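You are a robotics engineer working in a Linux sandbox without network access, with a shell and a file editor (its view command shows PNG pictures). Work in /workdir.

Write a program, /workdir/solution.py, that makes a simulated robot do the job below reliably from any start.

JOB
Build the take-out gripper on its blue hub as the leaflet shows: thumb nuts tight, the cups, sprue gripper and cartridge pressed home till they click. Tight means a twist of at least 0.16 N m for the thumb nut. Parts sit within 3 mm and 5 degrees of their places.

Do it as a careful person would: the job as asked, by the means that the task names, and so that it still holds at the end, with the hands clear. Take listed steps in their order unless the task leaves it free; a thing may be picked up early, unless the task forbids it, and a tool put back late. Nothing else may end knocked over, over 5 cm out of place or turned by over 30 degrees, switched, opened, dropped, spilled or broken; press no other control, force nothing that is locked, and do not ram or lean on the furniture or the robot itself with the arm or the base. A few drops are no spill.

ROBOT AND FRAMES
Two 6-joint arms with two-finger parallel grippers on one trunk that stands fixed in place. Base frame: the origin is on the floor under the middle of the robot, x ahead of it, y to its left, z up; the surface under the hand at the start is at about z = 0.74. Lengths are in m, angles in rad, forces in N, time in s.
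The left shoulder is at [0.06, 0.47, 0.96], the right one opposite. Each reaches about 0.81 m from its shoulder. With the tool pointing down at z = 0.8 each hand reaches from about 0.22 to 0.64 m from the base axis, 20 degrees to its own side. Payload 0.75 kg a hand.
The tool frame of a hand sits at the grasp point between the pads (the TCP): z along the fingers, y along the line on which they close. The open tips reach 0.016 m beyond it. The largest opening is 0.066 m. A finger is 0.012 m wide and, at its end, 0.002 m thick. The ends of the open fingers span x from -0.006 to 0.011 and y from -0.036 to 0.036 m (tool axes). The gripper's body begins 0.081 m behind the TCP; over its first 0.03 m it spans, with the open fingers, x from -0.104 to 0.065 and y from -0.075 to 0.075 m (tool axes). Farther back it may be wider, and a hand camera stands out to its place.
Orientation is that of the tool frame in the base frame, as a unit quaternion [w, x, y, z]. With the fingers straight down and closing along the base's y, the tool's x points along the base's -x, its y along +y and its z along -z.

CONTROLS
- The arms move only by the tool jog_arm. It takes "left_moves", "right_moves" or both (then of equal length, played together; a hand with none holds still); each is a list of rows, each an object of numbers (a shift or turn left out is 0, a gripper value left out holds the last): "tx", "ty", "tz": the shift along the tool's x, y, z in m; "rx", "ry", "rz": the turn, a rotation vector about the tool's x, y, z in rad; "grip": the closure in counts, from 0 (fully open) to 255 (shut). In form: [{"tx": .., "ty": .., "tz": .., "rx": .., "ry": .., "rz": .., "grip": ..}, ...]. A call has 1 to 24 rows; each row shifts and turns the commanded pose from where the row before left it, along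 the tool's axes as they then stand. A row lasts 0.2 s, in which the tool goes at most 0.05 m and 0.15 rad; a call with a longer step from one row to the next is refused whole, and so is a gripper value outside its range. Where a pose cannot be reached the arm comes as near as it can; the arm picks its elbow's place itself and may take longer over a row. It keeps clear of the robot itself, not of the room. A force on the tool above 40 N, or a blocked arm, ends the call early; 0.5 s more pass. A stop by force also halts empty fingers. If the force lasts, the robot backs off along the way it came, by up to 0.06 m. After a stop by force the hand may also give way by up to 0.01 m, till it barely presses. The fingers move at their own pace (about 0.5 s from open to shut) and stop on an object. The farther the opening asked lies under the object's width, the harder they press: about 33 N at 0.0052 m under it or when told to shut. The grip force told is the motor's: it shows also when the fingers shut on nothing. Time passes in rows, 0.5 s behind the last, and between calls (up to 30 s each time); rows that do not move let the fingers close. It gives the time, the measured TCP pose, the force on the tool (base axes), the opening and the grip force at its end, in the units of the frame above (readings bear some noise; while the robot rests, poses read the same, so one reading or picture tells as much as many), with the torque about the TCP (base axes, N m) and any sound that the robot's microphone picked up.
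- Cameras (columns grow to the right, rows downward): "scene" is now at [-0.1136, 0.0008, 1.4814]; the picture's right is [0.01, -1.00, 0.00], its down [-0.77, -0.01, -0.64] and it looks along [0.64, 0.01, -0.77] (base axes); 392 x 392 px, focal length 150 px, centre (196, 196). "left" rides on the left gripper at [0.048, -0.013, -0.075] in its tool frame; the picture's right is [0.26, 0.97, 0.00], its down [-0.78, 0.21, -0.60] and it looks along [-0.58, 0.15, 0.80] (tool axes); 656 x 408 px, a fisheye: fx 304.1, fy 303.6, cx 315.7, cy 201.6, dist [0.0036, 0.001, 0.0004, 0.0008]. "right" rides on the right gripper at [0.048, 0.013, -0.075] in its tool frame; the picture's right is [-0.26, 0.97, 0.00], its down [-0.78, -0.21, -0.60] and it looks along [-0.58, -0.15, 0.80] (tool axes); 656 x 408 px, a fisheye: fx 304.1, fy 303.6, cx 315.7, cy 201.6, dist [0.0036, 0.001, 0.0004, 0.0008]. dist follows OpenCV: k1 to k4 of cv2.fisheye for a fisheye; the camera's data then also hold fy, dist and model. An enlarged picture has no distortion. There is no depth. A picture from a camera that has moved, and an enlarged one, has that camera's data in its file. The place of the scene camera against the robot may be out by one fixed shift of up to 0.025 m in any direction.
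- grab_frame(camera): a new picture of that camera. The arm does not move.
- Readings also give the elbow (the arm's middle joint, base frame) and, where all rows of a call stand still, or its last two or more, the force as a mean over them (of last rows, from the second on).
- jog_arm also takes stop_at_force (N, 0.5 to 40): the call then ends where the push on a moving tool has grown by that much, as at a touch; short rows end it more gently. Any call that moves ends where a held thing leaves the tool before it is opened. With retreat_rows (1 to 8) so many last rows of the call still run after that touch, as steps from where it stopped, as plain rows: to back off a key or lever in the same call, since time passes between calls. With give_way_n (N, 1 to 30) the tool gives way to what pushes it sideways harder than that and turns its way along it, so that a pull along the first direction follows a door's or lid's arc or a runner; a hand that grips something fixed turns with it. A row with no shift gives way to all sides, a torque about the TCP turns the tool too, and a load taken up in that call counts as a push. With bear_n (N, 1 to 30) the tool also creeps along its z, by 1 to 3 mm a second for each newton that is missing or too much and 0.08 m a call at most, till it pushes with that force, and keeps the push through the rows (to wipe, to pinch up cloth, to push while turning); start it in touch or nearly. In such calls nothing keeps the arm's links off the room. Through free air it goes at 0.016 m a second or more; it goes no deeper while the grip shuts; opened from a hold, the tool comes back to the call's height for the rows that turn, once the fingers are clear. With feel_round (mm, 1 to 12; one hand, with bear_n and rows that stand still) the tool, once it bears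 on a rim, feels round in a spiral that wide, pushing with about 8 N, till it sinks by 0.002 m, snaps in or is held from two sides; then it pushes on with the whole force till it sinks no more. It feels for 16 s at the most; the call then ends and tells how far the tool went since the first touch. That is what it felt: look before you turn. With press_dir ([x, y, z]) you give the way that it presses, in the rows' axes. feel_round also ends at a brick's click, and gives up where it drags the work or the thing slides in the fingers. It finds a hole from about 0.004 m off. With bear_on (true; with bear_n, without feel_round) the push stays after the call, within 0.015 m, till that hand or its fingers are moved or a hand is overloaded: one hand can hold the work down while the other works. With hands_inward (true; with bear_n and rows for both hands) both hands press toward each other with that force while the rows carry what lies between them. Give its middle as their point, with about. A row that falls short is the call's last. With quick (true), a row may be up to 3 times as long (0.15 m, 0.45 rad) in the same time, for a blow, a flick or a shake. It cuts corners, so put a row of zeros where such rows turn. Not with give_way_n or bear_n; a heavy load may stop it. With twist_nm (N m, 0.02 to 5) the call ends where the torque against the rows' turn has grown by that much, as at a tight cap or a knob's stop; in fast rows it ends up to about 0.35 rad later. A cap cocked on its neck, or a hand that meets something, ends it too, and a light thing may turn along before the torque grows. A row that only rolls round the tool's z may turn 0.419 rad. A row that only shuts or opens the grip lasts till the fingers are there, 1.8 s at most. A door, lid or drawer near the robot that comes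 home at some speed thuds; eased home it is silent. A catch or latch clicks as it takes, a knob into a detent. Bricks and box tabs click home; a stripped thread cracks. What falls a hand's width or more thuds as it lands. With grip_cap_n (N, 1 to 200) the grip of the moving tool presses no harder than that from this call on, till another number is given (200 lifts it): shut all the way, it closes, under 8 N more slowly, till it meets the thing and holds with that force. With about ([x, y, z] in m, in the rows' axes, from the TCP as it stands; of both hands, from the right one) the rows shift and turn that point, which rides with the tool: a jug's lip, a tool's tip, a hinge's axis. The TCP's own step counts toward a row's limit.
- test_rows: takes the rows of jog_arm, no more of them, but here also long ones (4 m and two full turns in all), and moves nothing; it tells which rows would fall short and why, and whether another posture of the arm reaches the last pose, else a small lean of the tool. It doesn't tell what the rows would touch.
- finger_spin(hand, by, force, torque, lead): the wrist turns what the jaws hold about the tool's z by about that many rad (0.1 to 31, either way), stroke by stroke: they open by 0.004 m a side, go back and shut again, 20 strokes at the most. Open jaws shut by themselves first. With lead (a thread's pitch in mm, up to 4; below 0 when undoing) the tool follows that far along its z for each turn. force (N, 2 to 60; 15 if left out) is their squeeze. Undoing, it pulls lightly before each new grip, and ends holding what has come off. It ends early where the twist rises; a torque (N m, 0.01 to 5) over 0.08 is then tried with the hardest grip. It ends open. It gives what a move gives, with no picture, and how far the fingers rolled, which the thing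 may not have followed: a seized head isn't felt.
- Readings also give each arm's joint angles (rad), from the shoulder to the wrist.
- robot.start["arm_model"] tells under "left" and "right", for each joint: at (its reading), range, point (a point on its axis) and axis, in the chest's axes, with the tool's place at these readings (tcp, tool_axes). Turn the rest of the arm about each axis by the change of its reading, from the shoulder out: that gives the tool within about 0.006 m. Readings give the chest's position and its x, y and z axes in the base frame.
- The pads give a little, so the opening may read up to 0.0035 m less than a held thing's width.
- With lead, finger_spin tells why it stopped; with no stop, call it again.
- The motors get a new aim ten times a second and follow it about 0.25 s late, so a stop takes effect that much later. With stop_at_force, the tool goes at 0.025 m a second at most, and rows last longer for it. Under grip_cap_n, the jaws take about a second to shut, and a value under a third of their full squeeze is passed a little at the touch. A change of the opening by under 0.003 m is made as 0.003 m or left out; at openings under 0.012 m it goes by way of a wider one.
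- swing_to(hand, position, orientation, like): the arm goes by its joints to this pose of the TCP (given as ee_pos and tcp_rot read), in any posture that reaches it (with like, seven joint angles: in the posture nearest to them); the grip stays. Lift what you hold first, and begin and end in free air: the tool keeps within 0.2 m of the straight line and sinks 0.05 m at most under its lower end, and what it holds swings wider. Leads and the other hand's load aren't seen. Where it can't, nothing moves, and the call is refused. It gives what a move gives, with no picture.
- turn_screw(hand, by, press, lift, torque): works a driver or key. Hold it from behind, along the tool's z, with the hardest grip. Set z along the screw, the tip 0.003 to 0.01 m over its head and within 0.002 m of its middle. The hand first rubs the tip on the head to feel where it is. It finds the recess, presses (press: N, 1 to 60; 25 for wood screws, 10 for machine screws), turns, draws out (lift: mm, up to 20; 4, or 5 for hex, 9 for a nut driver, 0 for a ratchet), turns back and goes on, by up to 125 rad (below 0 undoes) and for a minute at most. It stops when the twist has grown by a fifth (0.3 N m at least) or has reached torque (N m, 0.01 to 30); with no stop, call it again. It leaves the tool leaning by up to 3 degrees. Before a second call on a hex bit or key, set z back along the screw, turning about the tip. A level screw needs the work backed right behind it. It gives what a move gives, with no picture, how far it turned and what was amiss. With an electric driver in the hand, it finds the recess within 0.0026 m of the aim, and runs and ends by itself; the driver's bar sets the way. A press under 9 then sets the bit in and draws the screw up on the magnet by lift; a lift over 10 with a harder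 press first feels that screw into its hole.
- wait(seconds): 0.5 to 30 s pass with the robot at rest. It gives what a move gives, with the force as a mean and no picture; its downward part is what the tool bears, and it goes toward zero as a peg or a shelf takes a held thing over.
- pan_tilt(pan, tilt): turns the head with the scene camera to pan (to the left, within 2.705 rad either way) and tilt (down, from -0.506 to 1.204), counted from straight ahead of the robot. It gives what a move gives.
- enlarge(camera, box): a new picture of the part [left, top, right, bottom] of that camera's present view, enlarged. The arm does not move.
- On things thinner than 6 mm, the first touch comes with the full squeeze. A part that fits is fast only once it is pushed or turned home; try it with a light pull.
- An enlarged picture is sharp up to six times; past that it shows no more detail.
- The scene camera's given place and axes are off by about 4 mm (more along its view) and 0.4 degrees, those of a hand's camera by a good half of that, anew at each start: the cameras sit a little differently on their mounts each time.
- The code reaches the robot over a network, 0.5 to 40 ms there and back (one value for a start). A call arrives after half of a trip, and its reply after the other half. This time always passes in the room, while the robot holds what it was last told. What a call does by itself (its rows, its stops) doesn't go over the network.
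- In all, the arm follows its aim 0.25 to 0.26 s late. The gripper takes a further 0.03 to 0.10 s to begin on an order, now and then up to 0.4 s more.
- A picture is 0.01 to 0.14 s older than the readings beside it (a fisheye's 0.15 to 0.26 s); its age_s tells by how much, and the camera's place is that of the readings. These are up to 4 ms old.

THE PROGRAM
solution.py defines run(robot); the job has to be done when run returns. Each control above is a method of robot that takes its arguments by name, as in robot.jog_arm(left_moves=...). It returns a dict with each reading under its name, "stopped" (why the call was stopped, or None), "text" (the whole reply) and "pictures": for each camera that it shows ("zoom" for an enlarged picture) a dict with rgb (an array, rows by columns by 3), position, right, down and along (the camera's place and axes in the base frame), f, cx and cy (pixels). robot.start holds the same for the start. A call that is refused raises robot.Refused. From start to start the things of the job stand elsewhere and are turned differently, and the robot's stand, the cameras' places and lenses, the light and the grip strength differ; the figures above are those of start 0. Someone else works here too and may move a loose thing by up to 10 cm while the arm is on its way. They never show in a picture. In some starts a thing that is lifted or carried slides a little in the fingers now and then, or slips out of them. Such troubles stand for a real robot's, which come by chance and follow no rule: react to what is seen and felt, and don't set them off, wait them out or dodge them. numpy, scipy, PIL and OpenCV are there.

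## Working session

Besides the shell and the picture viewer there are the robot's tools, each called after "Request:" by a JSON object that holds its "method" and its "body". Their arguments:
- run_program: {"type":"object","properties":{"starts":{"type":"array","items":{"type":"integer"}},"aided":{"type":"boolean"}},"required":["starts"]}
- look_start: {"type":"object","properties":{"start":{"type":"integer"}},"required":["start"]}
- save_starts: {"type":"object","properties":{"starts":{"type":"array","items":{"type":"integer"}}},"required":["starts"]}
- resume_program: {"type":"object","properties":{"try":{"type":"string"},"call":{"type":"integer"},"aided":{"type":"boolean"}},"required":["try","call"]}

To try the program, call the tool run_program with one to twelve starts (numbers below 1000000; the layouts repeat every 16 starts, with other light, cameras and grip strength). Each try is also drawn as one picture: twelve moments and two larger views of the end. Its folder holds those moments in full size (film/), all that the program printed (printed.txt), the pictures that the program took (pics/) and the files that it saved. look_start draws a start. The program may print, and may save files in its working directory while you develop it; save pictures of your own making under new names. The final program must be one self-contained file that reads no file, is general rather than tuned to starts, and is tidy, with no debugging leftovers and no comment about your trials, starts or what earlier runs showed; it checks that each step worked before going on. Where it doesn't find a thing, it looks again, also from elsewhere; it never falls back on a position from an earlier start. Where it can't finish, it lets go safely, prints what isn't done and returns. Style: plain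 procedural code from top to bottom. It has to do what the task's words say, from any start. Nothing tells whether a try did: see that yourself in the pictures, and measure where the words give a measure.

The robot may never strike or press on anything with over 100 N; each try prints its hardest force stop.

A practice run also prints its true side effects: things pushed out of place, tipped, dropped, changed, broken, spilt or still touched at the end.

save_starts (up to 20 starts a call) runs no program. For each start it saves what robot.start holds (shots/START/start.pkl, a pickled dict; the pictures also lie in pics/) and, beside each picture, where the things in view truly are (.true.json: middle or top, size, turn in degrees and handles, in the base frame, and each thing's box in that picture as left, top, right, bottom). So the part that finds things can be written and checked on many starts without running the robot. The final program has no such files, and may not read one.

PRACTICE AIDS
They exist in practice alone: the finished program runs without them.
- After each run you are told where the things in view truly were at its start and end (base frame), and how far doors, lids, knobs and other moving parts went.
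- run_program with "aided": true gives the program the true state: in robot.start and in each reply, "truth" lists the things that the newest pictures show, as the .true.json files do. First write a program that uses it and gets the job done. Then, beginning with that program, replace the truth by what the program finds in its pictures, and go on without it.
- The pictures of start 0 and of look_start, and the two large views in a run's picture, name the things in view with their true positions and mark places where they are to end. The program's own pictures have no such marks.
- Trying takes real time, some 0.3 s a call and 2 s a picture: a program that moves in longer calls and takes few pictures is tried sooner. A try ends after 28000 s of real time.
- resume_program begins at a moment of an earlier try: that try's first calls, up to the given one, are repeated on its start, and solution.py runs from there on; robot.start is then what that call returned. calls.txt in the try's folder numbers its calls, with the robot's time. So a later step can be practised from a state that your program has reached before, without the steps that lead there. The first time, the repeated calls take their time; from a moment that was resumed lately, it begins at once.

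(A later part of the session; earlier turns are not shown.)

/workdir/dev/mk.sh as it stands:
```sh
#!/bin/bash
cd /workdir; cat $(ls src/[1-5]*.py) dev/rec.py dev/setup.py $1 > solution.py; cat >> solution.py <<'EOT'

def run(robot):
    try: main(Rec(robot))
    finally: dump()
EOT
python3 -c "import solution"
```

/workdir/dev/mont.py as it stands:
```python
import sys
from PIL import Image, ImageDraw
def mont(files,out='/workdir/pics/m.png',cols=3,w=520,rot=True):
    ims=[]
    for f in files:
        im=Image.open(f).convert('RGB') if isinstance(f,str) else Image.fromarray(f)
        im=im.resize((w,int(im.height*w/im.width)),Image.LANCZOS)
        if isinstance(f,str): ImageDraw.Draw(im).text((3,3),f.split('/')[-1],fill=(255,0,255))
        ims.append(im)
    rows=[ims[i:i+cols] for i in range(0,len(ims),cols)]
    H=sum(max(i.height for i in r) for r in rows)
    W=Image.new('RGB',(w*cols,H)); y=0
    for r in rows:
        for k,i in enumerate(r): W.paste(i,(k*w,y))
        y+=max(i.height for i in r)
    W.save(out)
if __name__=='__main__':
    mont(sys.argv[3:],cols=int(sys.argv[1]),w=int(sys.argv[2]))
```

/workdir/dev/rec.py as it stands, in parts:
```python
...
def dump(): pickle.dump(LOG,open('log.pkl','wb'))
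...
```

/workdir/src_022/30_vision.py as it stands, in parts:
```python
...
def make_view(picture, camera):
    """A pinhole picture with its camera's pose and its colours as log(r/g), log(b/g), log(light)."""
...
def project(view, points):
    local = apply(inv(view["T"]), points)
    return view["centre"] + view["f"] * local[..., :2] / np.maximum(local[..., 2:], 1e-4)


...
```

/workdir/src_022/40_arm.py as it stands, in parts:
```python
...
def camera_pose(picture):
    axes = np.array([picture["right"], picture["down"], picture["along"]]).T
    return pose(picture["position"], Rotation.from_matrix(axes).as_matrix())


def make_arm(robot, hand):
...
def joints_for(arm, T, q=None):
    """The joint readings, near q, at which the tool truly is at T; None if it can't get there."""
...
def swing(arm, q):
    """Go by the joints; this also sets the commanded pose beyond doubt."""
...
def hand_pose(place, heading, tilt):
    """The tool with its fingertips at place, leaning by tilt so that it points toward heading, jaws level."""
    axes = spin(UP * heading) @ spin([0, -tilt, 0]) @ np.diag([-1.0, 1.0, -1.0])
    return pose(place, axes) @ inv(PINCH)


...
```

View /workdir/pics/m.png

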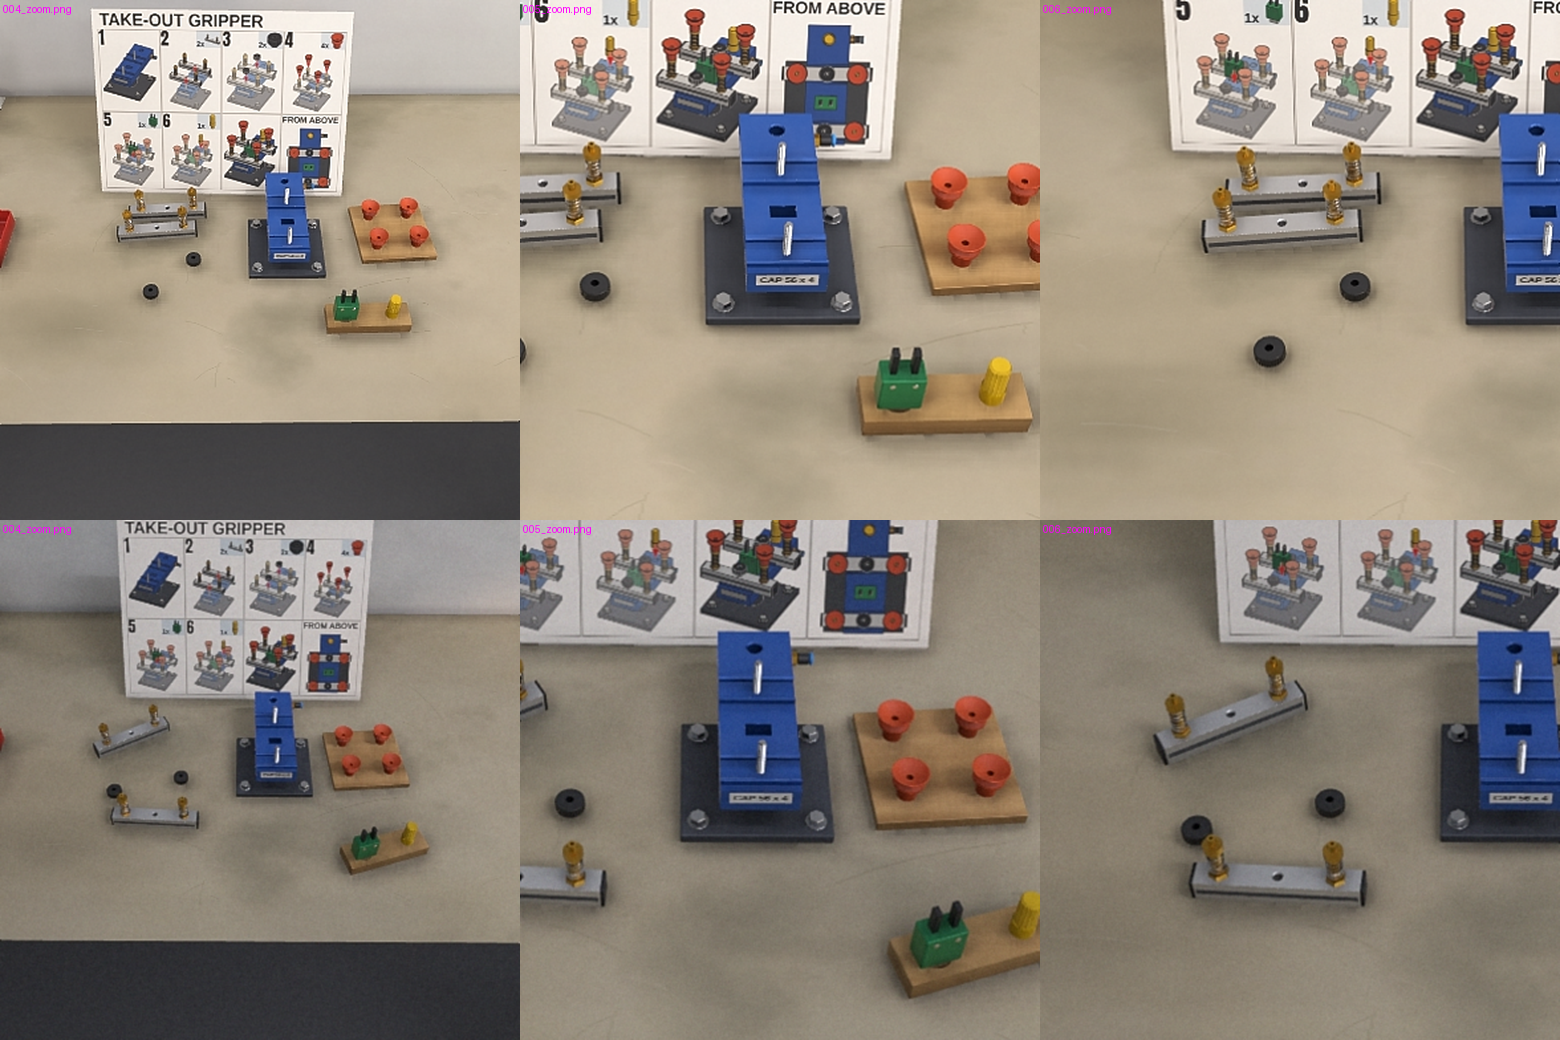

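```bash
cd /workdir && cat > src/45_scene.py <<'EOF'


# ---------------------------------------------------------------- the head camera

BENCH = [(x, y, 0.74) for x in (0.27, 0.84) for y in (-0.45, 0.40)]      # where the hands can work, in the base frame
TILE = 65


def bench_view(robot):
    """One sharp picture of the bench, pieced together from enlarged ones; its pose is in the base frame."""
    whole = robot.grab_frame(camera="scene")["pictures"]["scene"]
    pixels = project(make_view(whole, camera_pose(whole)), BENCH)
    low, high = pixels.min(0).astype(int), pixels.max(0).astype(int)
    zoom = whole["rgb"].shape[1] / TILE
    centre = (np.array([whole["cx"], whole["cy"]]) - low) * zoom
    size = tuple(int(v) for v in (high - low) * zoom)
    rgb = np.zeros(size[::-1] + (3,), np.uint8)
    lefts, tops = (np.linspace(a - 1, b + 1 - TILE, (b - a) // (TILE - 2) + 1).astype(int).tolist() for a, b in zip(low, high))
    for left in lefts:
        for top in tops:
            tile = robot.enlarge(camera="scene", box=[left, top, left + TILE, top + TILE])["pictures"]["zoom"]
            shift = np.c_[np.eye(2), centre - [tile["cx"], tile["cy"]]]
            cv2.warpAffine(np.asarray(tile["rgb"], np.uint8), shift, size, rgb, borderMode=cv2.BORDER_TRANSPARENT)
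    return make_view({"rgb": rgb, "f": tile["f"], "cx": centre[0], "cy": centre[1]}, camera_pose(whole))
EOF
cat > dev/e14.py <<'EOF'
def main(robot):
    A={h:make_arm(robot,h) for h in('left','right')}
    for h,a in A.items():
        s=1 if h=='left' else -1
        swing(a,joints_for(a,hand_pose([0.263,s*0.33,1.0],0,0),a['q']))
    robot.pan_tilt(pan=0.0,tilt=0.85)
    v=bench_view(robot)
    pickle.dump(({k:(x.astype(np.uint8) if k=='rgb' else x) for k,x in v.items() if k!='colours'},robot.truth),open('bench.pkl','wb'))
    cv2.imwrite('bench.png',v['rgb'][...,::-1])
EOF
dev/mk.sh dev/e14.py
```

```text
(no output)
```

Request:
{"method": "run_program", "body": {"starts": [16,17,18,19,20,21,22,23], "aided": true}}

```text
start 16: the program ran to its end; ended at 4 s after 10 calls; force stops 0; side effects: none; picture: runs/023_start16/film.png
truly, at the start (base frame, m): cup rail middle [0.547, 0.144, 0.771], turned -85.0 degrees; cup rail middle [0.592, 0.13, 0.771], turned -87.0 degrees; thumb nut middle [0.424, 0.143, 0.747], turned -73.0 degrees; suction cup middle [0.513, -0.211, 0.763], turned -86.0 degrees; suction cup middle [0.518, -0.275, 0.763], turned -86.0 degrees; thumb nut middle [0.487, 0.082, 0.747], turned -64.0 degrees; suction cup middle [0.577, -0.207, 0.763], turned -86.0 degrees; suction cup middle [0.582, -0.271, 0.763], turned -86.0 degrees; sprue gripper middle [0.375, -0.142, 0.78], turned -89.0 degrees; vacuum cartridge middle [0.376, -0.21, 0.771], turned -89.0 degrees; parts block middle [0.376, -0.176, 0.749], turned -89.0 degrees; peg board middle [0.547, -0.241, 0.748], turned -86.0 degrees; gripper leaflet middle [0.738, 0.038, 0.873], turned -92.0 degrees
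truly, at the end (base frame, m): cup rail middle [0.547, 0.144, 0.771], turned -85.0 degrees; cup rail middle [0.592, 0.13, 0.771], turned -87.0 degrees; thumb nut middle [0.424, 0.143, 0.747], turned -73.0 degrees; suction cup middle [0.513, -0.211, 0.763], turned -86.0 degrees; suction cup middle [0.518, -0.275, 0.763], turned -86.0 degrees; thumb nut middle [0.487, 0.082, 0.747], turned -64.0 degrees; suction cup middle [0.577, -0.207, 0.763], turned -86.0 degrees; suction cup middle [0.582, -0.271, 0.763], turned -86.0 degrees; sprue gripper middle [0.375, -0.142, 0.78], turned -89.0 degrees; vacuum cartridge middle [0.376, -0.21, 0.771], turned -89.0 degrees; parts block middle [0.376, -0.176, 0.749], turned -89.0 degrees; scrap tray middle [0.525, 0.44, 0.755], turned -90.0 degrees; peg board middle [0.547, -0.241, 0.748], turned -86.0 degrees; filter middle [0.485, 0.565, 0.771], turned -90.0 degrees; filter block middle [0.485, 0.565, 0.749], turned -90.0 degrees
[ WARN:0@4.127] global loadsave.cpp:1063 imwrite_ Unsupported depth image for selected encoder is fallbacked to CV_8U.

start 17: the program ran to its end; ended at 4 s after 12 calls; force stops 0; side effects: none; picture: runs/023_start17/film.png
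truly, at the start (base frame, m): cup rail middle [0.408, 0.115, 0.771], turned -93.0 degrees; cup rail middle [0.574, 0.17, 0.771], turned -60.0 degrees; thumb nut middle [0.459, 0.183, 0.747], turned -91.0 degrees; suction cup middle [0.498, -0.185, 0.763], turned -86.0 degrees; suction cup middle [0.503, -0.249, 0.763], turned -86.0 degrees; thumb nut middle [0.486, 0.082, 0.747], turned -71.0 degrees; suction cup middle [0.562, -0.18, 0.763], turned -86.0 degrees; suction cup middle [0.567, -0.244, 0.763], turned -86.0 degrees; sprue gripper middle [0.345, -0.186, 0.78], turned -72.0 degrees; vacuum cartridge middle [0.365, -0.251, 0.771], turned -72.0 degrees; parts block middle [0.355, -0.219, 0.749], turned -72.0 degrees; peg board middle [0.532, -0.215, 0.748], turned -86.0 degrees
truly, at the end (base frame, m): cup rail middle [0.408, 0.115, 0.771], turned -93.0 degrees; cup rail middle [0.574, 0.17, 0.771], turned -60.0 degrees; thumb nut middle [0.459, 0.183, 0.747], turned -91.0 degrees; suction cup middle [0.498, -0.185, 0.763], turned -86.0 degrees; suction cup middle [0.503, -0.249, 0.763], turned -86.0 degrees; thumb nut middle [0.486, 0.082, 0.747], turned -71.0 degrees; suction cup middle [0.562, -0.18, 0.763], turned -86.0 degrees; suction cup middle [0.567, -0.244, 0.763], turned -86.0 degrees; sprue gripper middle [0.345, -0.186, 0.78], turned -72.0 degrees; vacuum cartridge middle [0.365, -0.251, 0.771], turned -72.0 degrees; parts block middle [0.355, -0.219, 0.749], turned -72.0 degrees; scrap tray middle [0.525, 0.44, 0.755], turned -90.0 degrees; peg board middle [0.532, -0.215, 0.748], turned -86.0 degrees; filter middle [0.485, 0.565, 0.771], turned -90.0 degrees; filter block middle [0.485, 0.565, 0.749], turned -90.0 degrees
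[ WARN:0@4.651] global loadsave.cpp:1063 imwrite_ Unsupported depth image for selected encoder is fallbacked to CV_8U.

start 18: the program ran to its end; ended at 5 s after 10 calls; force stops 0; side effects: none; picture: runs/023_start18/film.png
truly, at the start (base frame, m): cup rail middle [0.527, 0.109, 0.771], turned -92.0 degrees; cup rail middle [0.574, 0.119, 0.771], turned -96.0 degrees; thumb nut middle [0.563, 0.216, 0.747], turned -123.0 degrees; suction cup middle [0.529, -0.275, 0.763], turned -89.0 degrees; suction cup middle [0.53, -0.339, 0.763], turned -89.0 degrees; thumb nut middle [0.35, 0.025, 0.747], turned -60.0 degrees; suction cup middle [0.593, -0.275, 0.763], turned -89.0 degrees; suction cup middle [0.593, -0.339, 0.763], turned -89.0 degrees; sprue gripper middle [0.391, -0.199, 0.78], turned -77.0 degrees; vacuum cartridge middle [0.407, -0.265, 0.771], turned -77.0 degrees; parts block middle [0.399, -0.232, 0.749], turned -77.0 degrees
truly, at the end (base frame, m): cup rail middle [0.527, 0.109, 0.771], turned -92.0 degrees; cup rail middle [0.574, 0.119, 0.771], turned -96.0 degrees; thumb nut middle [0.563, 0.216, 0.747], turned -123.0 degrees; suction cup middle [0.529, -0.275, 0.763], turned -89.0 degrees; suction cup middle [0.53, -0.339, 0.763], turned -89.0 degrees; thumb nut middle [0.35, 0.025, 0.747], turned -60.0 degrees; suction cup middle [0.593, -0.275, 0.763], turned -89.0 degrees; suction cup middle [0.593, -0.339, 0.763], turned -89.0 degrees; sprue gripper middle [0.391, -0.199, 0.78], turned -77.0 degrees; vacuum cartridge middle [0.407, -0.265, 0.771], turned -77.0 degrees; parts block middle [0.399, -0.232, 0.749], turned -77.0 degrees; scrap tray middle [0.525, 0.44, 0.755], turned -90.0 degrees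; filter middle [0.485, 0.565, 0.771], turned -90.0 degrees; peg board middle [0.561, -0.307, 0.748], turned -89.0 degrees; filter block middle [0.485, 0.565, 0.749], turned -90.0 degrees
[ WARN:0@4.112] global loadsave.cpp:1063 imwrite_ Unsupported depth image for selected encoder is fallbacked to CV_8U.

start 19: the program ran to its end; ended at 5 s after 12 calls; force stops 0; side effects: none; picture: runs/023_start19/film.png
truly, at the start (base frame, m): cup rail middle [0.539, 0.147, 0.771], turned -100.0 degrees; cup rail middle [0.591, 0.136, 0.771], turned -96.0 degrees; thumb nut middle [0.383, 0.169, 0.747], turned -113.0 degrees; suction cup middle [0.588, -0.274, 0.763], turned -66.0 degrees; suction cup middle [0.614, -0.332, 0.763], turned -66.0 degrees; thumb nut middle [0.399, -0.003, 0.747], turned -121.0 degrees; suction cup middle [0.646, -0.248, 0.763], turned -66.0 degrees; suction cup middle [0.672, -0.306, 0.763], turned -66.0 degrees; sprue gripper middle [0.424, -0.145, 0.78], turned -74.0 degrees; vacuum cartridge middle [0.443, -0.211, 0.771], turned -74.0 degrees; parts block middle [0.434, -0.178, 0.749], turned -74.0 degrees; gripper leaflet middle [0.737, 0.023, 0.873], turned -92.0 degrees
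truly, at the end (base frame, m): cup rail middle [0.539, 0.147, 0.771], turned -100.0 degrees; cup rail middle [0.591, 0.136, 0.771], turned -96.0 degrees; thumb nut middle [0.383, 0.169, 0.747], turned -113.0 degrees; suction cup middle [0.588, -0.274, 0.763], turned -66.0 degrees; suction cup middle [0.614, -0.332, 0.763], turned -66.0 degrees; thumb nut middle [0.399, -0.003, 0.747], turned -121.0 degrees; suction cup middle [0.646, -0.248, 0.763], turned -66.0 degrees; suction cup middle [0.672, -0.306, 0.763], turned -66.0 degrees; sprue gripper middle [0.424, -0.145, 0.78], turned -74.0 degrees; vacuum cartridge middle [0.443, -0.211, 0.771], turned -74.0 degrees; parts block middle [0.434, -0.178, 0.749], turned -74.0 degrees; scrap tray middle [0.525, 0.44, 0.755], turned -90.0 degrees; filter middle [0.485, 0.565, 0.771], turned -90.0 degrees; filter block middle [0.485, 0.565, 0.749], turned -90.0 degrees
[ WARN:0@4.787] global loadsave.cpp:1063 imwrite_ Unsupported depth image for selected encoder is fallbacked to CV_8U.

start 20: the program ran to its end; ended at 5 s after 12 calls; force stops 0; side effects: none; picture: runs/023_start20/film.png
truly, at the start (base frame, m): cup rail middle [0.504, 0.17, 0.771], turned -85.0 degrees; cup rail middle [0.65, 0.05, 0.771], turned -81.0 degrees; thumb nut middle [0.581, 0.197, 0.747], turned -119.0 degrees; suction cup middle [0.498, -0.277, 0.763], turned -63.0 degrees; suction cup middle [0.527, -0.334, 0.763], turned -63.0 degrees; thumb nut middle [0.441, 0.133, 0.747], turned -128.0 degrees; suction cup middle [0.555, -0.248, 0.763], turned -63.0 degrees; suction cup middle [0.584, -0.305, 0.763], turned -63.0 degrees; sprue gripper middle [0.378, -0.165, 0.78], turned -106.0 degrees; vacuum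 cartridge middle [0.359, -0.231, 0.771], turned -106.0 degrees; parts block middle [0.368, -0.198, 0.749], turned -106.0 degrees; peg board middle [0.541, -0.291, 0.748], turned -63.0 degrees
truly, at the end (base frame, m): cup rail middle [0.504, 0.17, 0.771], turned -85.0 degrees; cup rail middle [0.65, 0.05, 0.771], turned -81.0 degrees; thumb nut middle [0.581, 0.197, 0.747], turned -119.0 degrees; suction cup middle [0.498, -0.277, 0.763], turned -63.0 degrees; suction cup middle [0.527, -0.334, 0.763], turned -63.0 degrees; thumb nut middle [0.441, 0.133, 0.747], turned -128.0 degrees; suction cup middle [0.555, -0.248, 0.763], turned -63.0 degrees; suction cup middle [0.584, -0.305, 0.763], turned -63.0 degrees; sprue gripper middle [0.378, -0.165, 0.78], turned -106.0 degrees; vacuum cartridge middle [0.359, -0.231, 0.771], turned -106.0 degrees; parts block middle [0.368, -0.198, 0.749], turned -106.0 degrees; peg board middle [0.541, -0.291, 0.748], turned -63.0 degrees; scrap tray middle [0.525, 0.44, 0.755], turned -90.0 degrees; filter middle [0.485, 0.565, 0.771], turned -90.0 degrees; filter block middle [0.485, 0.565, 0.749], turned -90.0 degrees
[ WARN:0@4.447] global loadsave.cpp:1063 imwrite_ Unsupported depth image for selected encoder is fallbacked to CV_8U.

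start 21: the program ran to its end; ended at 4 s after 10 calls; force stops 0; side effects: none; picture: runs/023_start21/film.png
truly, at the start (base frame, m): cup rail middle [0.522, 0.172, 0.771], turned -102.0 degrees; cup rail middle [0.612, 0.065, 0.771], turned -78.0 degrees; thumb nut middle [0.374, 0.056, 0.747], turned -102.0 degrees; suction cup middle [0.51, -0.218, 0.763], turned -113.0 degrees; suction cup middle [0.485, -0.277, 0.763], turned -113.0 degrees; thumb nut middle [0.476, 0.037, 0.747], turned -105.0 degrees; suction cup middle [0.569, -0.243, 0.763], turned -113.0 degrees; suction cup middle [0.544, -0.302, 0.763], turned -113.0 degrees; sprue gripper middle [0.344, -0.224, 0.78], turned -72.0 degrees; vacuum cartridge middle [0.365, -0.288, 0.771], turned -72.0 degrees; parts block middle [0.355, -0.256, 0.749], turned -72.0 degrees; peg board middle [0.527, -0.26, 0.748], turned -113.0 degrees
truly, at the end (base frame, m): cup rail middle [0.522, 0.172, 0.771], turned -102.0 degrees; cup rail middle [0.612, 0.065, 0.771], turned -78.0 degrees; thumb nut middle [0.374, 0.056, 0.747], turned -102.0 degrees; suction cup middle [0.51, -0.218, 0.763], turned -113.0 degrees; suction cup middle [0.485, -0.277, 0.763], turned -113.0 degrees; thumb nut middle [0.476, 0.037, 0.747], turned -105.0 degrees; suction cup middle [0.569, -0.243, 0.763], turned -113.0 degrees; suction cup middle [0.544, -0.302, 0.763], turned -113.0 degrees; sprue gripper middle [0.344, -0.224, 0.78], turned -72.0 degrees; vacuum cartridge middle [0.365, -0.288, 0.771], turned -72.0 degrees; parts block middle [0.355, -0.256, 0.749], turned -72.0 degrees; peg board middle [0.527, -0.26, 0.748], turned -113.0 degrees; scrap tray middle [0.525, 0.44, 0.755], turned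 -90.0 degrees; filter middle [0.485, 0.565, 0.771], turned -90.0 degrees; filter block middle [0.485, 0.565, 0.749], turned -90.0 degrees
[ WARN:0@4.956] global loadsave.cpp:1063 imwrite_ Unsupported depth image for selected encoder is fallbacked to CV_8U.

start 22: the program ran to its end; ended at 4 s after 12 calls; force stops 0; side effects: none; picture: runs/023_start22/film.png
truly, at the start (base frame, m): cup rail middle [0.503, 0.13, 0.771], turned -92.0 degrees; cup rail middle [0.668, 0.081, 0.771], turned -118.0 degrees; thumb nut middle [0.344, 0.132, 0.747], turned -102.0 degrees; suction cup middle [0.547, -0.226, 0.763], turned -90.0 degrees; suction cup middle [0.547, -0.29, 0.763], turned -90.0 degrees; thumb nut middle [0.443, 0.088, 0.747], turned -80.0 degrees; suction cup middle [0.611, -0.226, 0.763], turned -90.0 degrees; suction cup middle [0.611, -0.29, 0.763], turned -90.0 degrees; sprue gripper middle [0.346, -0.192, 0.78], turned -107.0 degrees; vacuum cartridge middle [0.326, -0.257, 0.771], turned -107.0 degrees; parts block middle [0.336, -0.225, 0.749], turned -107.0 degrees; peg board middle [0.579, -0.258, 0.748], turned -90.0 degrees
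truly, at the end (base frame, m): cup rail middle [0.503, 0.13, 0.771], turned -92.0 degrees; cup rail middle [0.668, 0.081, 0.771], turned -118.0 degrees; thumb nut middle [0.344, 0.132, 0.747], turned -102.0 degrees; suction cup middle [0.547, -0.226, 0.763], turned -90.0 degrees; suction cup middle [0.547, -0.29, 0.763], turned -90.0 degrees; thumb nut middle [0.443, 0.088, 0.747], turned -80.0 degrees; suction cup middle [0.611, -0.226, 0.763], turned -90.0 degrees; suction cup middle [0.611, -0.29, 0.763], turned -90.0 degrees; sprue gripper middle [0.346, -0.192, 0.78], turned -107.0 degrees; vacuum cartridge middle [0.326, -0.257, 0.771], turned -107.0 degrees; parts block middle [0.336, -0.225, 0.749], turned -107.0 degrees; scrap tray middle [0.525, 0.44, 0.755], turned -90.0 degrees; filter middle [0.485, 0.565, 0.771], turned -90.0 degrees; filter block middle [0.485, 0.565, 0.749], turned -90.0 degrees; peg board middle [0.579, -0.258, 0.748], turned -90.0 degrees
[ WARN:0@4.178] global loadsave.cpp:1063 imwrite_ Unsupported depth image for selected encoder is fallbacked to CV_8U.

start 23: the program ran to its end; ended at 5 s after 10 calls; force stops 0; side effects: none; picture: runs/023_start23/film.png
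truly, at the start (base frame, m): cup rail middle [0.537, 0.129, 0.771], turned -105.0 degrees; cup rail middle [0.657, 0.116, 0.771], turned -101.0 degrees; thumb nut middle [0.412, 0.097, 0.747], turned -62.0 degrees; suction cup middle [0.504, -0.291, 0.763], turned -70.0 degrees; suction cup middle [0.526, -0.352, 0.763], turned -70.0 degrees; thumb nut middle [0.546, 0.032, 0.747], turned -102.0 degrees; suction cup middle [0.565, -0.27, 0.763], turned -70.0 degrees; suction cup middle [0.586, -0.33, 0.763], turned -70.0 degrees; sprue gripper middle [0.402, -0.226, 0.78], turned -107.0 degrees; vacuum cartridge middle [0.383, -0.291, 0.771], turned -107.0 degrees; parts block middle [0.392, -0.258, 0.749], turned -107.0 degrees; peg board middle [0.545, -0.311, 0.748], turned -70.0 degrees
truly, at the end (base frame, m): cup rail middle [0.537, 0.129, 0.771], turned -105.0 degrees; cup rail middle [0.657, 0.116, 0.771], turned -101.0 degrees; thumb nut middle [0.412, 0.097, 0.747], turned -62.0 degrees; suction cup middle [0.504, -0.291, 0.763], turned -70.0 degrees; suction cup middle [0.526, -0.352, 0.763], turned -70.0 degrees; thumb nut middle [0.546, 0.032, 0.747], turned -102.0 degrees; suction cup middle [0.565, -0.27, 0.763], turned -70.0 degrees; suction cup middle [0.586, -0.33, 0.763], turned -70.0 degrees; sprue gripper middle [0.402, -0.226, 0.78], turned -107.0 degrees; vacuum cartridge middle [0.383, -0.291, 0.771], turned -107.0 degrees; parts block middle [0.392, -0.258, 0.749], turned -107.0 degrees; scrap tray middle [0.525, 0.44, 0.755], turned -90.0 degrees; peg board middle [0.545, -0.311, 0.748], turned -70.0 degrees; filter middle [0.485, 0.565, 0.771], turned -90.0 degrees; filter block middle [0.485, 0.565, 0.749], turned -90.0 degrees
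[ WARN:0@4.159] global loadsave.cpp:1063 imwrite_ Unsupported depth image for selected encoder is fallbacked to CV_8U.
```

Request:
{"method": "run_program", "body": {"starts": [24,25,26,27,28,29,30,31], "aided": true}}

```text
start 24: the program ran to its end; ended at 5 s after 10 calls; force stops 0; side effects: none; picture: runs/024_start24/film.png
truly, at the start (base frame, m): cup rail middle [0.538, 0.093, 0.771], turned -84.0 degrees; cup rail middle [0.637, 0.049, 0.771], turned -63.0 degrees; thumb nut middle [0.508, 0.219, 0.747], turned -116.0 degrees; suction cup middle [0.486, -0.291, 0.763], turned -92.0 degrees; suction cup middle [0.484, -0.355, 0.763], turned -92.0 degrees; thumb nut middle [0.415, 0.098, 0.747], turned -71.0 degrees; suction cup middle [0.55, -0.294, 0.763], turned -92.0 degrees; suction cup middle [0.548, -0.358, 0.763], turned -92.0 degrees; sprue gripper middle [0.391, -0.166, 0.78], turned -80.0 degrees; vacuum cartridge middle [0.404, -0.233, 0.771], turned -80.0 degrees; parts block middle [0.397, -0.2, 0.749], turned -80.0 degrees
truly, at the end (base frame, m): cup rail middle [0.538, 0.093, 0.771], turned -84.0 degrees; cup rail middle [0.637, 0.049, 0.771], turned -63.0 degrees; thumb nut middle [0.508, 0.219, 0.747], turned -116.0 degrees; suction cup middle [0.486, -0.291, 0.763], turned -92.0 degrees; suction cup middle [0.484, -0.355, 0.763], turned -92.0 degrees; thumb nut middle [0.415, 0.098, 0.747], turned -71.0 degrees; suction cup middle [0.55, -0.294, 0.763], turned -92.0 degrees; suction cup middle [0.548, -0.358, 0.763], turned -92.0 degrees; sprue gripper middle [0.391, -0.166, 0.78], turned -80.0 degrees; vacuum cartridge middle [0.404, -0.233, 0.771], turned -80.0 degrees; parts block middle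 [0.397, -0.2, 0.749], turned -80.0 degrees; peg board middle [0.517, -0.324, 0.748], turned -92.0 degrees; scrap tray middle [0.525, 0.44, 0.755], turned -90.0 degrees; filter middle [0.485, 0.565, 0.771], turned -90.0 degrees; filter block middle [0.485, 0.565, 0.749], turned -90.0 degrees
[ WARN:0@4.549] global loadsave.cpp:1063 imwrite_ Unsupported depth image for selected encoder is fallbacked to CV_8U.

start 25: the program ran to its end; ended at 5 s after 12 calls; force stops 0; side effects: none; picture: runs/024_start25/film.png
truly, at the start (base frame, m): cup rail middle [0.532, 0.111, 0.771], turned -111.0 degrees; cup rail middle [0.617, 0.146, 0.771], turned -102.0 degrees; thumb nut middle [0.392, 0.114, 0.747], turned -57.0 degrees; suction cup middle [0.54, -0.211, 0.763], turned -122.0 degrees; suction cup middle [0.506, -0.265, 0.763], turned -122.0 degrees; thumb nut middle [0.466, 0.13, 0.747], turned -57.0 degrees; suction cup middle [0.594, -0.244, 0.763], turned -122.0 degrees; suction cup middle [0.56, -0.299, 0.763], turned -122.0 degrees; sprue gripper middle [0.38, -0.183, 0.78], turned -118.0 degrees; vacuum cartridge middle [0.348, -0.243, 0.771], turned -118.0 degrees; parts block middle [0.364, -0.213, 0.749], turned -118.0 degrees; peg board middle [0.55, -0.255, 0.748], turned -122.0 degrees
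truly, at the end (base frame, m): cup rail middle [0.532, 0.111, 0.771], turned -111.0 degrees; cup rail middle [0.617, 0.146, 0.771], turned -102.0 degrees; thumb nut middle [0.392, 0.114, 0.747], turned -57.0 degrees; suction cup middle [0.54, -0.211, 0.763], turned -122.0 degrees; suction cup middle [0.506, -0.265, 0.763], turned -122.0 degrees; thumb nut middle [0.466, 0.13, 0.747], turned -57.0 degrees; suction cup middle [0.594, -0.244, 0.763], turned -122.0 degrees; suction cup middle [0.56, -0.299, 0.763], turned -122.0 degrees; sprue gripper middle [0.38, -0.183, 0.78], turned -118.0 degrees; vacuum cartridge middle [0.348, -0.243, 0.771], turned -118.0 degrees; parts block middle [0.364, -0.213, 0.749], turned -118.0 degrees; scrap tray middle [0.525, 0.44, 0.755], turned -90.0 degrees; peg board middle [0.55, -0.255, 0.748], turned -122.0 degrees; filter block middle [0.485, 0.565, 0.749], turned -90.0 degrees
[ WARN:0@5.168] global loadsave.cpp:1063 imwrite_ Unsupported depth image for selected encoder is fallbacked to CV_8U.

start 26: the program ran to its end; ended at 4 s after 12 calls; force stops 0; side effects: none; picture: runs/024_start26/film.png
truly, at the start (base frame, m): cup rail middle [0.519, 0.17, 0.771], turned -104.0 degrees; cup rail middle [0.638, 0.063, 0.771], turned -117.0 degrees; thumb nut middle [0.391, 0.087, 0.747], turned -90.0 degrees; suction cup middle [0.506, -0.303, 0.763], turned -53.0 degrees; suction cup middle [0.544, -0.355, 0.763], turned -53.0 degrees; thumb nut middle [0.495, 0.058, 0.747], turned -125.0 degrees; suction cup middle [0.557, -0.265, 0.763], turned -53.0 degrees; suction cup middle [0.595, -0.316, 0.763], turned -53.0 degrees; sprue gripper middle [0.344, -0.195, 0.78], turned -61.0 degrees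; vacuum cartridge middle [0.377, -0.255, 0.771], turned -61.0 degrees; parts block middle [0.36, -0.225, 0.749], turned -61.0 degrees; peg board middle [0.55, -0.31, 0.748], turned -53.0 degrees
truly, at the end (base frame, m): cup rail middle [0.519, 0.17, 0.771], turned -104.0 degrees; cup rail middle [0.638, 0.063, 0.771], turned -117.0 degrees; thumb nut middle [0.391, 0.087, 0.747], turned -90.0 degrees; suction cup middle [0.506, -0.303, 0.763], turned -53.0 degrees; suction cup middle [0.544, -0.355, 0.763], turned -53.0 degrees; thumb nut middle [0.495, 0.058, 0.747], turned -125.0 degrees; suction cup middle [0.557, -0.265, 0.763], turned -53.0 degrees; suction cup middle [0.595, -0.316, 0.763], turned -53.0 degrees; sprue gripper middle [0.344, -0.195, 0.78], turned -61.0 degrees; vacuum cartridge middle [0.377, -0.255, 0.771], turned -61.0 degrees; parts block middle [0.36, -0.225, 0.749], turned -61.0 degrees; scrap tray middle [0.525, 0.44, 0.755], turned -90.0 degrees; peg board middle [0.55, -0.31, 0.748], turned -53.0 degrees; filter middle [0.485, 0.565, 0.771], turned -90.0 degrees; filter block middle [0.485, 0.565, 0.749], turned -90.0 degrees
[ WARN:0@4.645] global loadsave.cpp:1063 imwrite_ Unsupported depth image for selected encoder is fallbacked to CV_8U.

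start 27: the program ran to its end; ended at 4 s after 10 calls; force stops 0; side effects: none; picture: runs/024_start27/film.png
truly, at the start (base frame, m): cup rail middle [0.51, 0.091, 0.771], turned -84.0 degrees; cup rail middle [0.616, 0.019, 0.771], turned -90.0 degrees; thumb nut middle [0.338, 0.078, 0.747], turned -66.0 degrees; suction cup middle [0.47, -0.197, 0.763], turned -85.0 degrees; suction cup middle [0.476, -0.261, 0.763], turned -85.0 degrees; thumb nut middle [0.45, 0.098, 0.747], turned -123.0 degrees; suction cup middle [0.533, -0.191, 0.763], turned -85.0 degrees; suction cup middle [0.539, -0.255, 0.763], turned -85.0 degrees; sprue gripper middle [0.341, -0.208, 0.78], turned -88.0 degrees; vacuum cartridge middle [0.343, -0.276, 0.771], turned -88.0 degrees; parts block middle [0.342, -0.242, 0.749], turned -88.0 degrees; peg board middle [0.504, -0.226, 0.748], turned -85.0 degrees
truly, at the end (base frame, m): cup rail middle [0.51, 0.091, 0.771], turned -84.0 degrees; cup rail middle [0.616, 0.019, 0.771], turned -90.0 degrees; thumb nut middle [0.338, 0.078, 0.747], turned -66.0 degrees; suction cup middle [0.47, -0.197, 0.763], turned -85.0 degrees; suction cup middle [0.476, -0.261, 0.763], turned -85.0 degrees; thumb nut middle [0.45, 0.098, 0.747], turned -123.0 degrees; suction cup middle [0.533, -0.191, 0.763], turned -85.0 degrees; suction cup middle [0.539, -0.255, 0.763], turned -85.0 degrees; sprue gripper middle [0.341, -0.208, 0.78], turned -88.0 degrees; vacuum cartridge middle [0.343, -0.276, 0.771], turned -88.0 degrees; parts block middle [0.342, -0.242, 0.749], turned -88.0 degrees; peg board middle [0.504, -0.226, 0.748], turned -85.0 degrees; scrap tray middle [0.525, 0.44, 0.755], turned -90.0 degrees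; filter block middle [0.485, 0.565, 0.749], turned -90.0 degrees
[ WARN:0@4.216] global loadsave.cpp:1063 imwrite_ Unsupported depth image for selected encoder is fallbacked to CV_8U.

start 28: the program ran to its end; ended at 5 s after 10 calls; force stops 0; side effects: none; picture: runs/024_start28/film.png
truly, at the start (base frame, m): cup rail middle [0.537, 0.135, 0.771], turned -96.0 degrees; cup rail middle [0.616, 0.133, 0.771], turned -92.0 degrees; thumb nut middle [0.48, 0.183, 0.747], turned -74.0 degrees; suction cup middle [0.543, -0.195, 0.763], turned -104.0 degrees; suction cup middle [0.527, -0.257, 0.763], turned -104.0 degrees; thumb nut middle [0.38, 0.04, 0.747], turned -58.0 degrees; suction cup middle [0.605, -0.211, 0.763], turned -104.0 degrees; suction cup middle [0.589, -0.273, 0.763], turned -104.0 degrees; sprue gripper middle [0.359, -0.115, 0.78], turned -81.0 degrees; vacuum cartridge middle [0.369, -0.182, 0.771], turned -81.0 degrees; parts block middle [0.364, -0.149, 0.749], turned -81.0 degrees; peg board middle [0.566, -0.234, 0.748], turned -104.0 degrees
truly, at the end (base frame, m): cup rail middle [0.537, 0.135, 0.771], turned -96.0 degrees; cup rail middle [0.616, 0.133, 0.771], turned -92.0 degrees; thumb nut middle [0.48, 0.183, 0.747], turned -74.0 degrees; suction cup middle [0.543, -0.195, 0.763], turned -104.0 degrees; suction cup middle [0.527, -0.257, 0.763], turned -104.0 degrees; thumb nut middle [0.38, 0.04, 0.747], turned -58.0 degrees; suction cup middle [0.605, -0.211, 0.763], turned -104.0 degrees; suction cup middle [0.589, -0.273, 0.763], turned -104.0 degrees; sprue gripper middle [0.359, -0.115, 0.78], turned -81.0 degrees; vacuum cartridge middle [0.369, -0.182, 0.771], turned -81.0 degrees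; parts block middle [0.364, -0.149, 0.749], turned -81.0 degrees; scrap tray middle [0.525, 0.44, 0.755], turned -90.0 degrees; peg board middle [0.566, -0.234, 0.748], turned -104.0 degrees; filter middle [0.485, 0.565, 0.771], turned -90.0 degrees; filter block middle [0.485, 0.565, 0.749], turned -90.0 degrees
[ WARN:0@4.538] global loadsave.cpp:1063 imwrite_ Unsupported depth image for selected encoder is fallbacked to CV_8U.

start 29: the program ran to its end; ended at 5 s after 10 calls; force stops 0; side effects: none; picture: runs/024_start29/film.png
truly, at the start (base frame, m): cup rail middle [0.533, 0.111, 0.771], turned -87.0 degrees; cup rail middle [0.588, 0.175, 0.771], turned -98.0 degrees; thumb nut middle [0.413, 0.112, 0.747], turned -58.0 degrees; suction cup middle [0.535, -0.262, 0.763], turned -110.0 degrees; suction cup middle [0.513, -0.322, 0.763], turned -110.0 degrees; thumb nut middle [0.366, -0.009, 0.747], turned -105.0 degrees; suction cup middle [0.595, -0.284, 0.763], turned -110.0 degrees; suction cup middle [0.573, -0.344, 0.763], turned -110.0 degrees; sprue gripper middle [0.396, -0.227, 0.78], turned -120.0 degrees; vacuum cartridge middle [0.362, -0.286, 0.771], turned -120.0 degrees; parts block middle [0.379, -0.256, 0.749], turned -120.0 degrees; peg board middle [0.554, -0.303, 0.748], turned -110.0 degrees
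truly, at the end (base frame, m): cup rail middle [0.533, 0.111, 0.771], turned -87.0 degrees; cup rail middle [0.588, 0.175, 0.771], turned -98.0 degrees; thumb nut middle [0.413, 0.112, 0.747], turned -58.0 degrees; suction cup middle [0.535, -0.262, 0.763], turned -110.0 degrees; suction cup middle [0.513, -0.322, 0.763], turned -110.0 degrees; thumb nut middle [0.366, -0.009, 0.747], turned -105.0 degrees; suction cup middle [0.595, -0.284, 0.763], turned -110.0 degrees; suction cup middle [0.573, -0.344, 0.763], turned -110.0 degrees; sprue gripper middle [0.396, -0.227, 0.78], turned -120.0 degrees; vacuum cartridge middle [0.362, -0.286, 0.771], turned -120.0 degrees; parts block middle [0.379, -0.256, 0.749], turned -120.0 degrees; scrap tray middle [0.525, 0.44, 0.755], turned -90.0 degrees; peg board middle [0.554, -0.303, 0.748], turned -110.0 degrees; filter middle [0.485, 0.565, 0.771], turned -90.0 degrees; filter block middle [0.485, 0.565, 0.749], turned -90.0 degrees
[ WARN:0@4.858] global loadsave.cpp:1063 imwrite_ Unsupported depth image for selected encoder is fallbacked to CV_8U.

start 30: the program ran to its end; ended at 5 s after 10 calls; force stops 0; side effects: none; picture: runs/024_start30/film.png
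truly, at the start (base frame, m): cup rail middle [0.498, 0.121, 0.771], turned -90.0 degrees; cup rail middle [0.587, 0.087, 0.771], turned -95.0 degrees; thumb nut middle [0.559, 0.195, 0.747], turned -65.0 degrees; suction cup middle [0.515, -0.299, 0.763], turned -73.0 degrees; suction cup middle [0.534, -0.36, 0.763], turned -73.0 degrees; thumb nut middle [0.342, -0.007, 0.747], turned -112.0 degrees; suction cup middle [0.577, -0.28, 0.763], turned -73.0 degrees; suction cup middle [0.595, -0.341, 0.763], turned -73.0 degrees; sprue gripper middle [0.432, -0.208, 0.78], turned -101.0 degrees; vacuum cartridge middle [0.419, -0.275, 0.771], turned -101.0 degrees; parts block middle [0.425, -0.241, 0.749], turned -101.0 degrees; peg board middle [0.555, -0.32, 0.748], turned -73.0 degrees; gripper leaflet middle [0.757, 0.052, 0.873], turned -93.0 degrees
truly, at the end (base frame, m): cup rail middle [0.498, 0.121, 0.771], turned -90.0 degrees; cup rail middle [0.587, 0.087, 0.771], turned -95.0 degrees; thumb nut middle [0.559, 0.195, 0.747], turned -65.0 degrees; suction cup middle [0.515, -0.299, 0.763], turned -73.0 degrees; suction cup middle [0.534, -0.36, 0.763], turned -73.0 degrees; thumb nut middle [0.342, -0.007, 0.747], turned -112.0 degrees; suction cup middle [0.577, -0.28, 0.763], turned -73.0 degrees; suction cup middle [0.595, -0.341, 0.763], turned -73.0 degrees; sprue gripper middle [0.432, -0.208, 0.78], turned -101.0 degrees; vacuum cartridge middle [0.419, -0.275, 0.771], turned -101.0 degrees; parts block middle [0.425, -0.241, 0.749], turned -101.0 degrees; scrap tray middle [0.525, 0.44, 0.755], turned -90.0 degrees; peg board middle [0.555, -0.32, 0.748], turned -73.0 degrees; filter middle [0.485, 0.565, 0.771], turned -90.0 degrees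; filter block middle [0.485, 0.565, 0.749], turned -90.0 degrees
[ WARN:0@4.389] global loadsave.cpp:1063 imwrite_ Unsupported depth image for selected encoder is fallbacked to CV_8U.

start 31: the program ran to its end; ended at 4 s after 10 calls; force stops 0; side effects: none; picture: runs/024_start31/film.png
truly, at the start (base frame, m): cup rail middle [0.407, 0.139, 0.771], turned -101.0 degrees; cup rail middle [0.584, 0.076, 0.771], turned -58.0 degrees; thumb nut middle [0.475, 0.187, 0.747], turned -112.0 degrees; suction cup middle [0.578, -0.268, 0.763], turned -105.0 degrees; suction cup middle [0.562, -0.33, 0.763], turned -105.0 degrees; thumb nut middle [0.352, 0.001, 0.747], turned -84.0 degrees; suction cup middle [0.64, -0.284, 0.763], turned -105.0 degrees; suction cup middle [0.624, -0.346, 0.763], turned -105.0 degrees; sprue gripper middle [0.418, -0.215, 0.78], turned -54.0 degrees; vacuum cartridge middle [0.458, -0.27, 0.771], turned -54.0 degrees; parts block middle [0.438, -0.242, 0.749], turned -54.0 degrees
truly, at the end (base frame, m): cup rail middle [0.407, 0.139, 0.771], turned -101.0 degrees; cup rail middle [0.584, 0.076, 0.771], turned -58.0 degrees; thumb nut middle [0.475, 0.187, 0.747], turned -112.0 degrees; suction cup middle [0.578, -0.268, 0.763], turned -105.0 degrees; suction cup middle [0.562, -0.33, 0.763], turned -105.0 degrees; thumb nut middle [0.352, 0.001, 0.747], turned -84.0 degrees; suction cup middle [0.64, -0.284, 0.763], turned -105.0 degrees; suction cup middle [0.624, -0.346, 0.763], turned -105.0 degrees; sprue gripper middle [0.418, -0.215, 0.78], turned -54.0 degrees; vacuum cartridge middle [0.458, -0.27, 0.771], turned -54.0 degrees; parts block middle [0.438, -0.242, 0.749], turned -54.0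 degrees; scrap tray middle [0.525, 0.44, 0.755], turned -90.0 degrees; filter middle [0.485, 0.565, 0.771], turned -90.0 degrees; filter block middle [0.485, 0.565, 0.749], turned -90.0 degrees; peg board middle [0.601, -0.307, 0.748], turned -105.0 degrees
[ WARN:0@4.799] global loadsave.cpp:1063 imwrite_ Unsupported depth image for selected encoder is fallbacked to CV_8U.
```

```bash
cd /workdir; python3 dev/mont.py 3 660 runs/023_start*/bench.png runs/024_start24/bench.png
```

```text
(no output)
```

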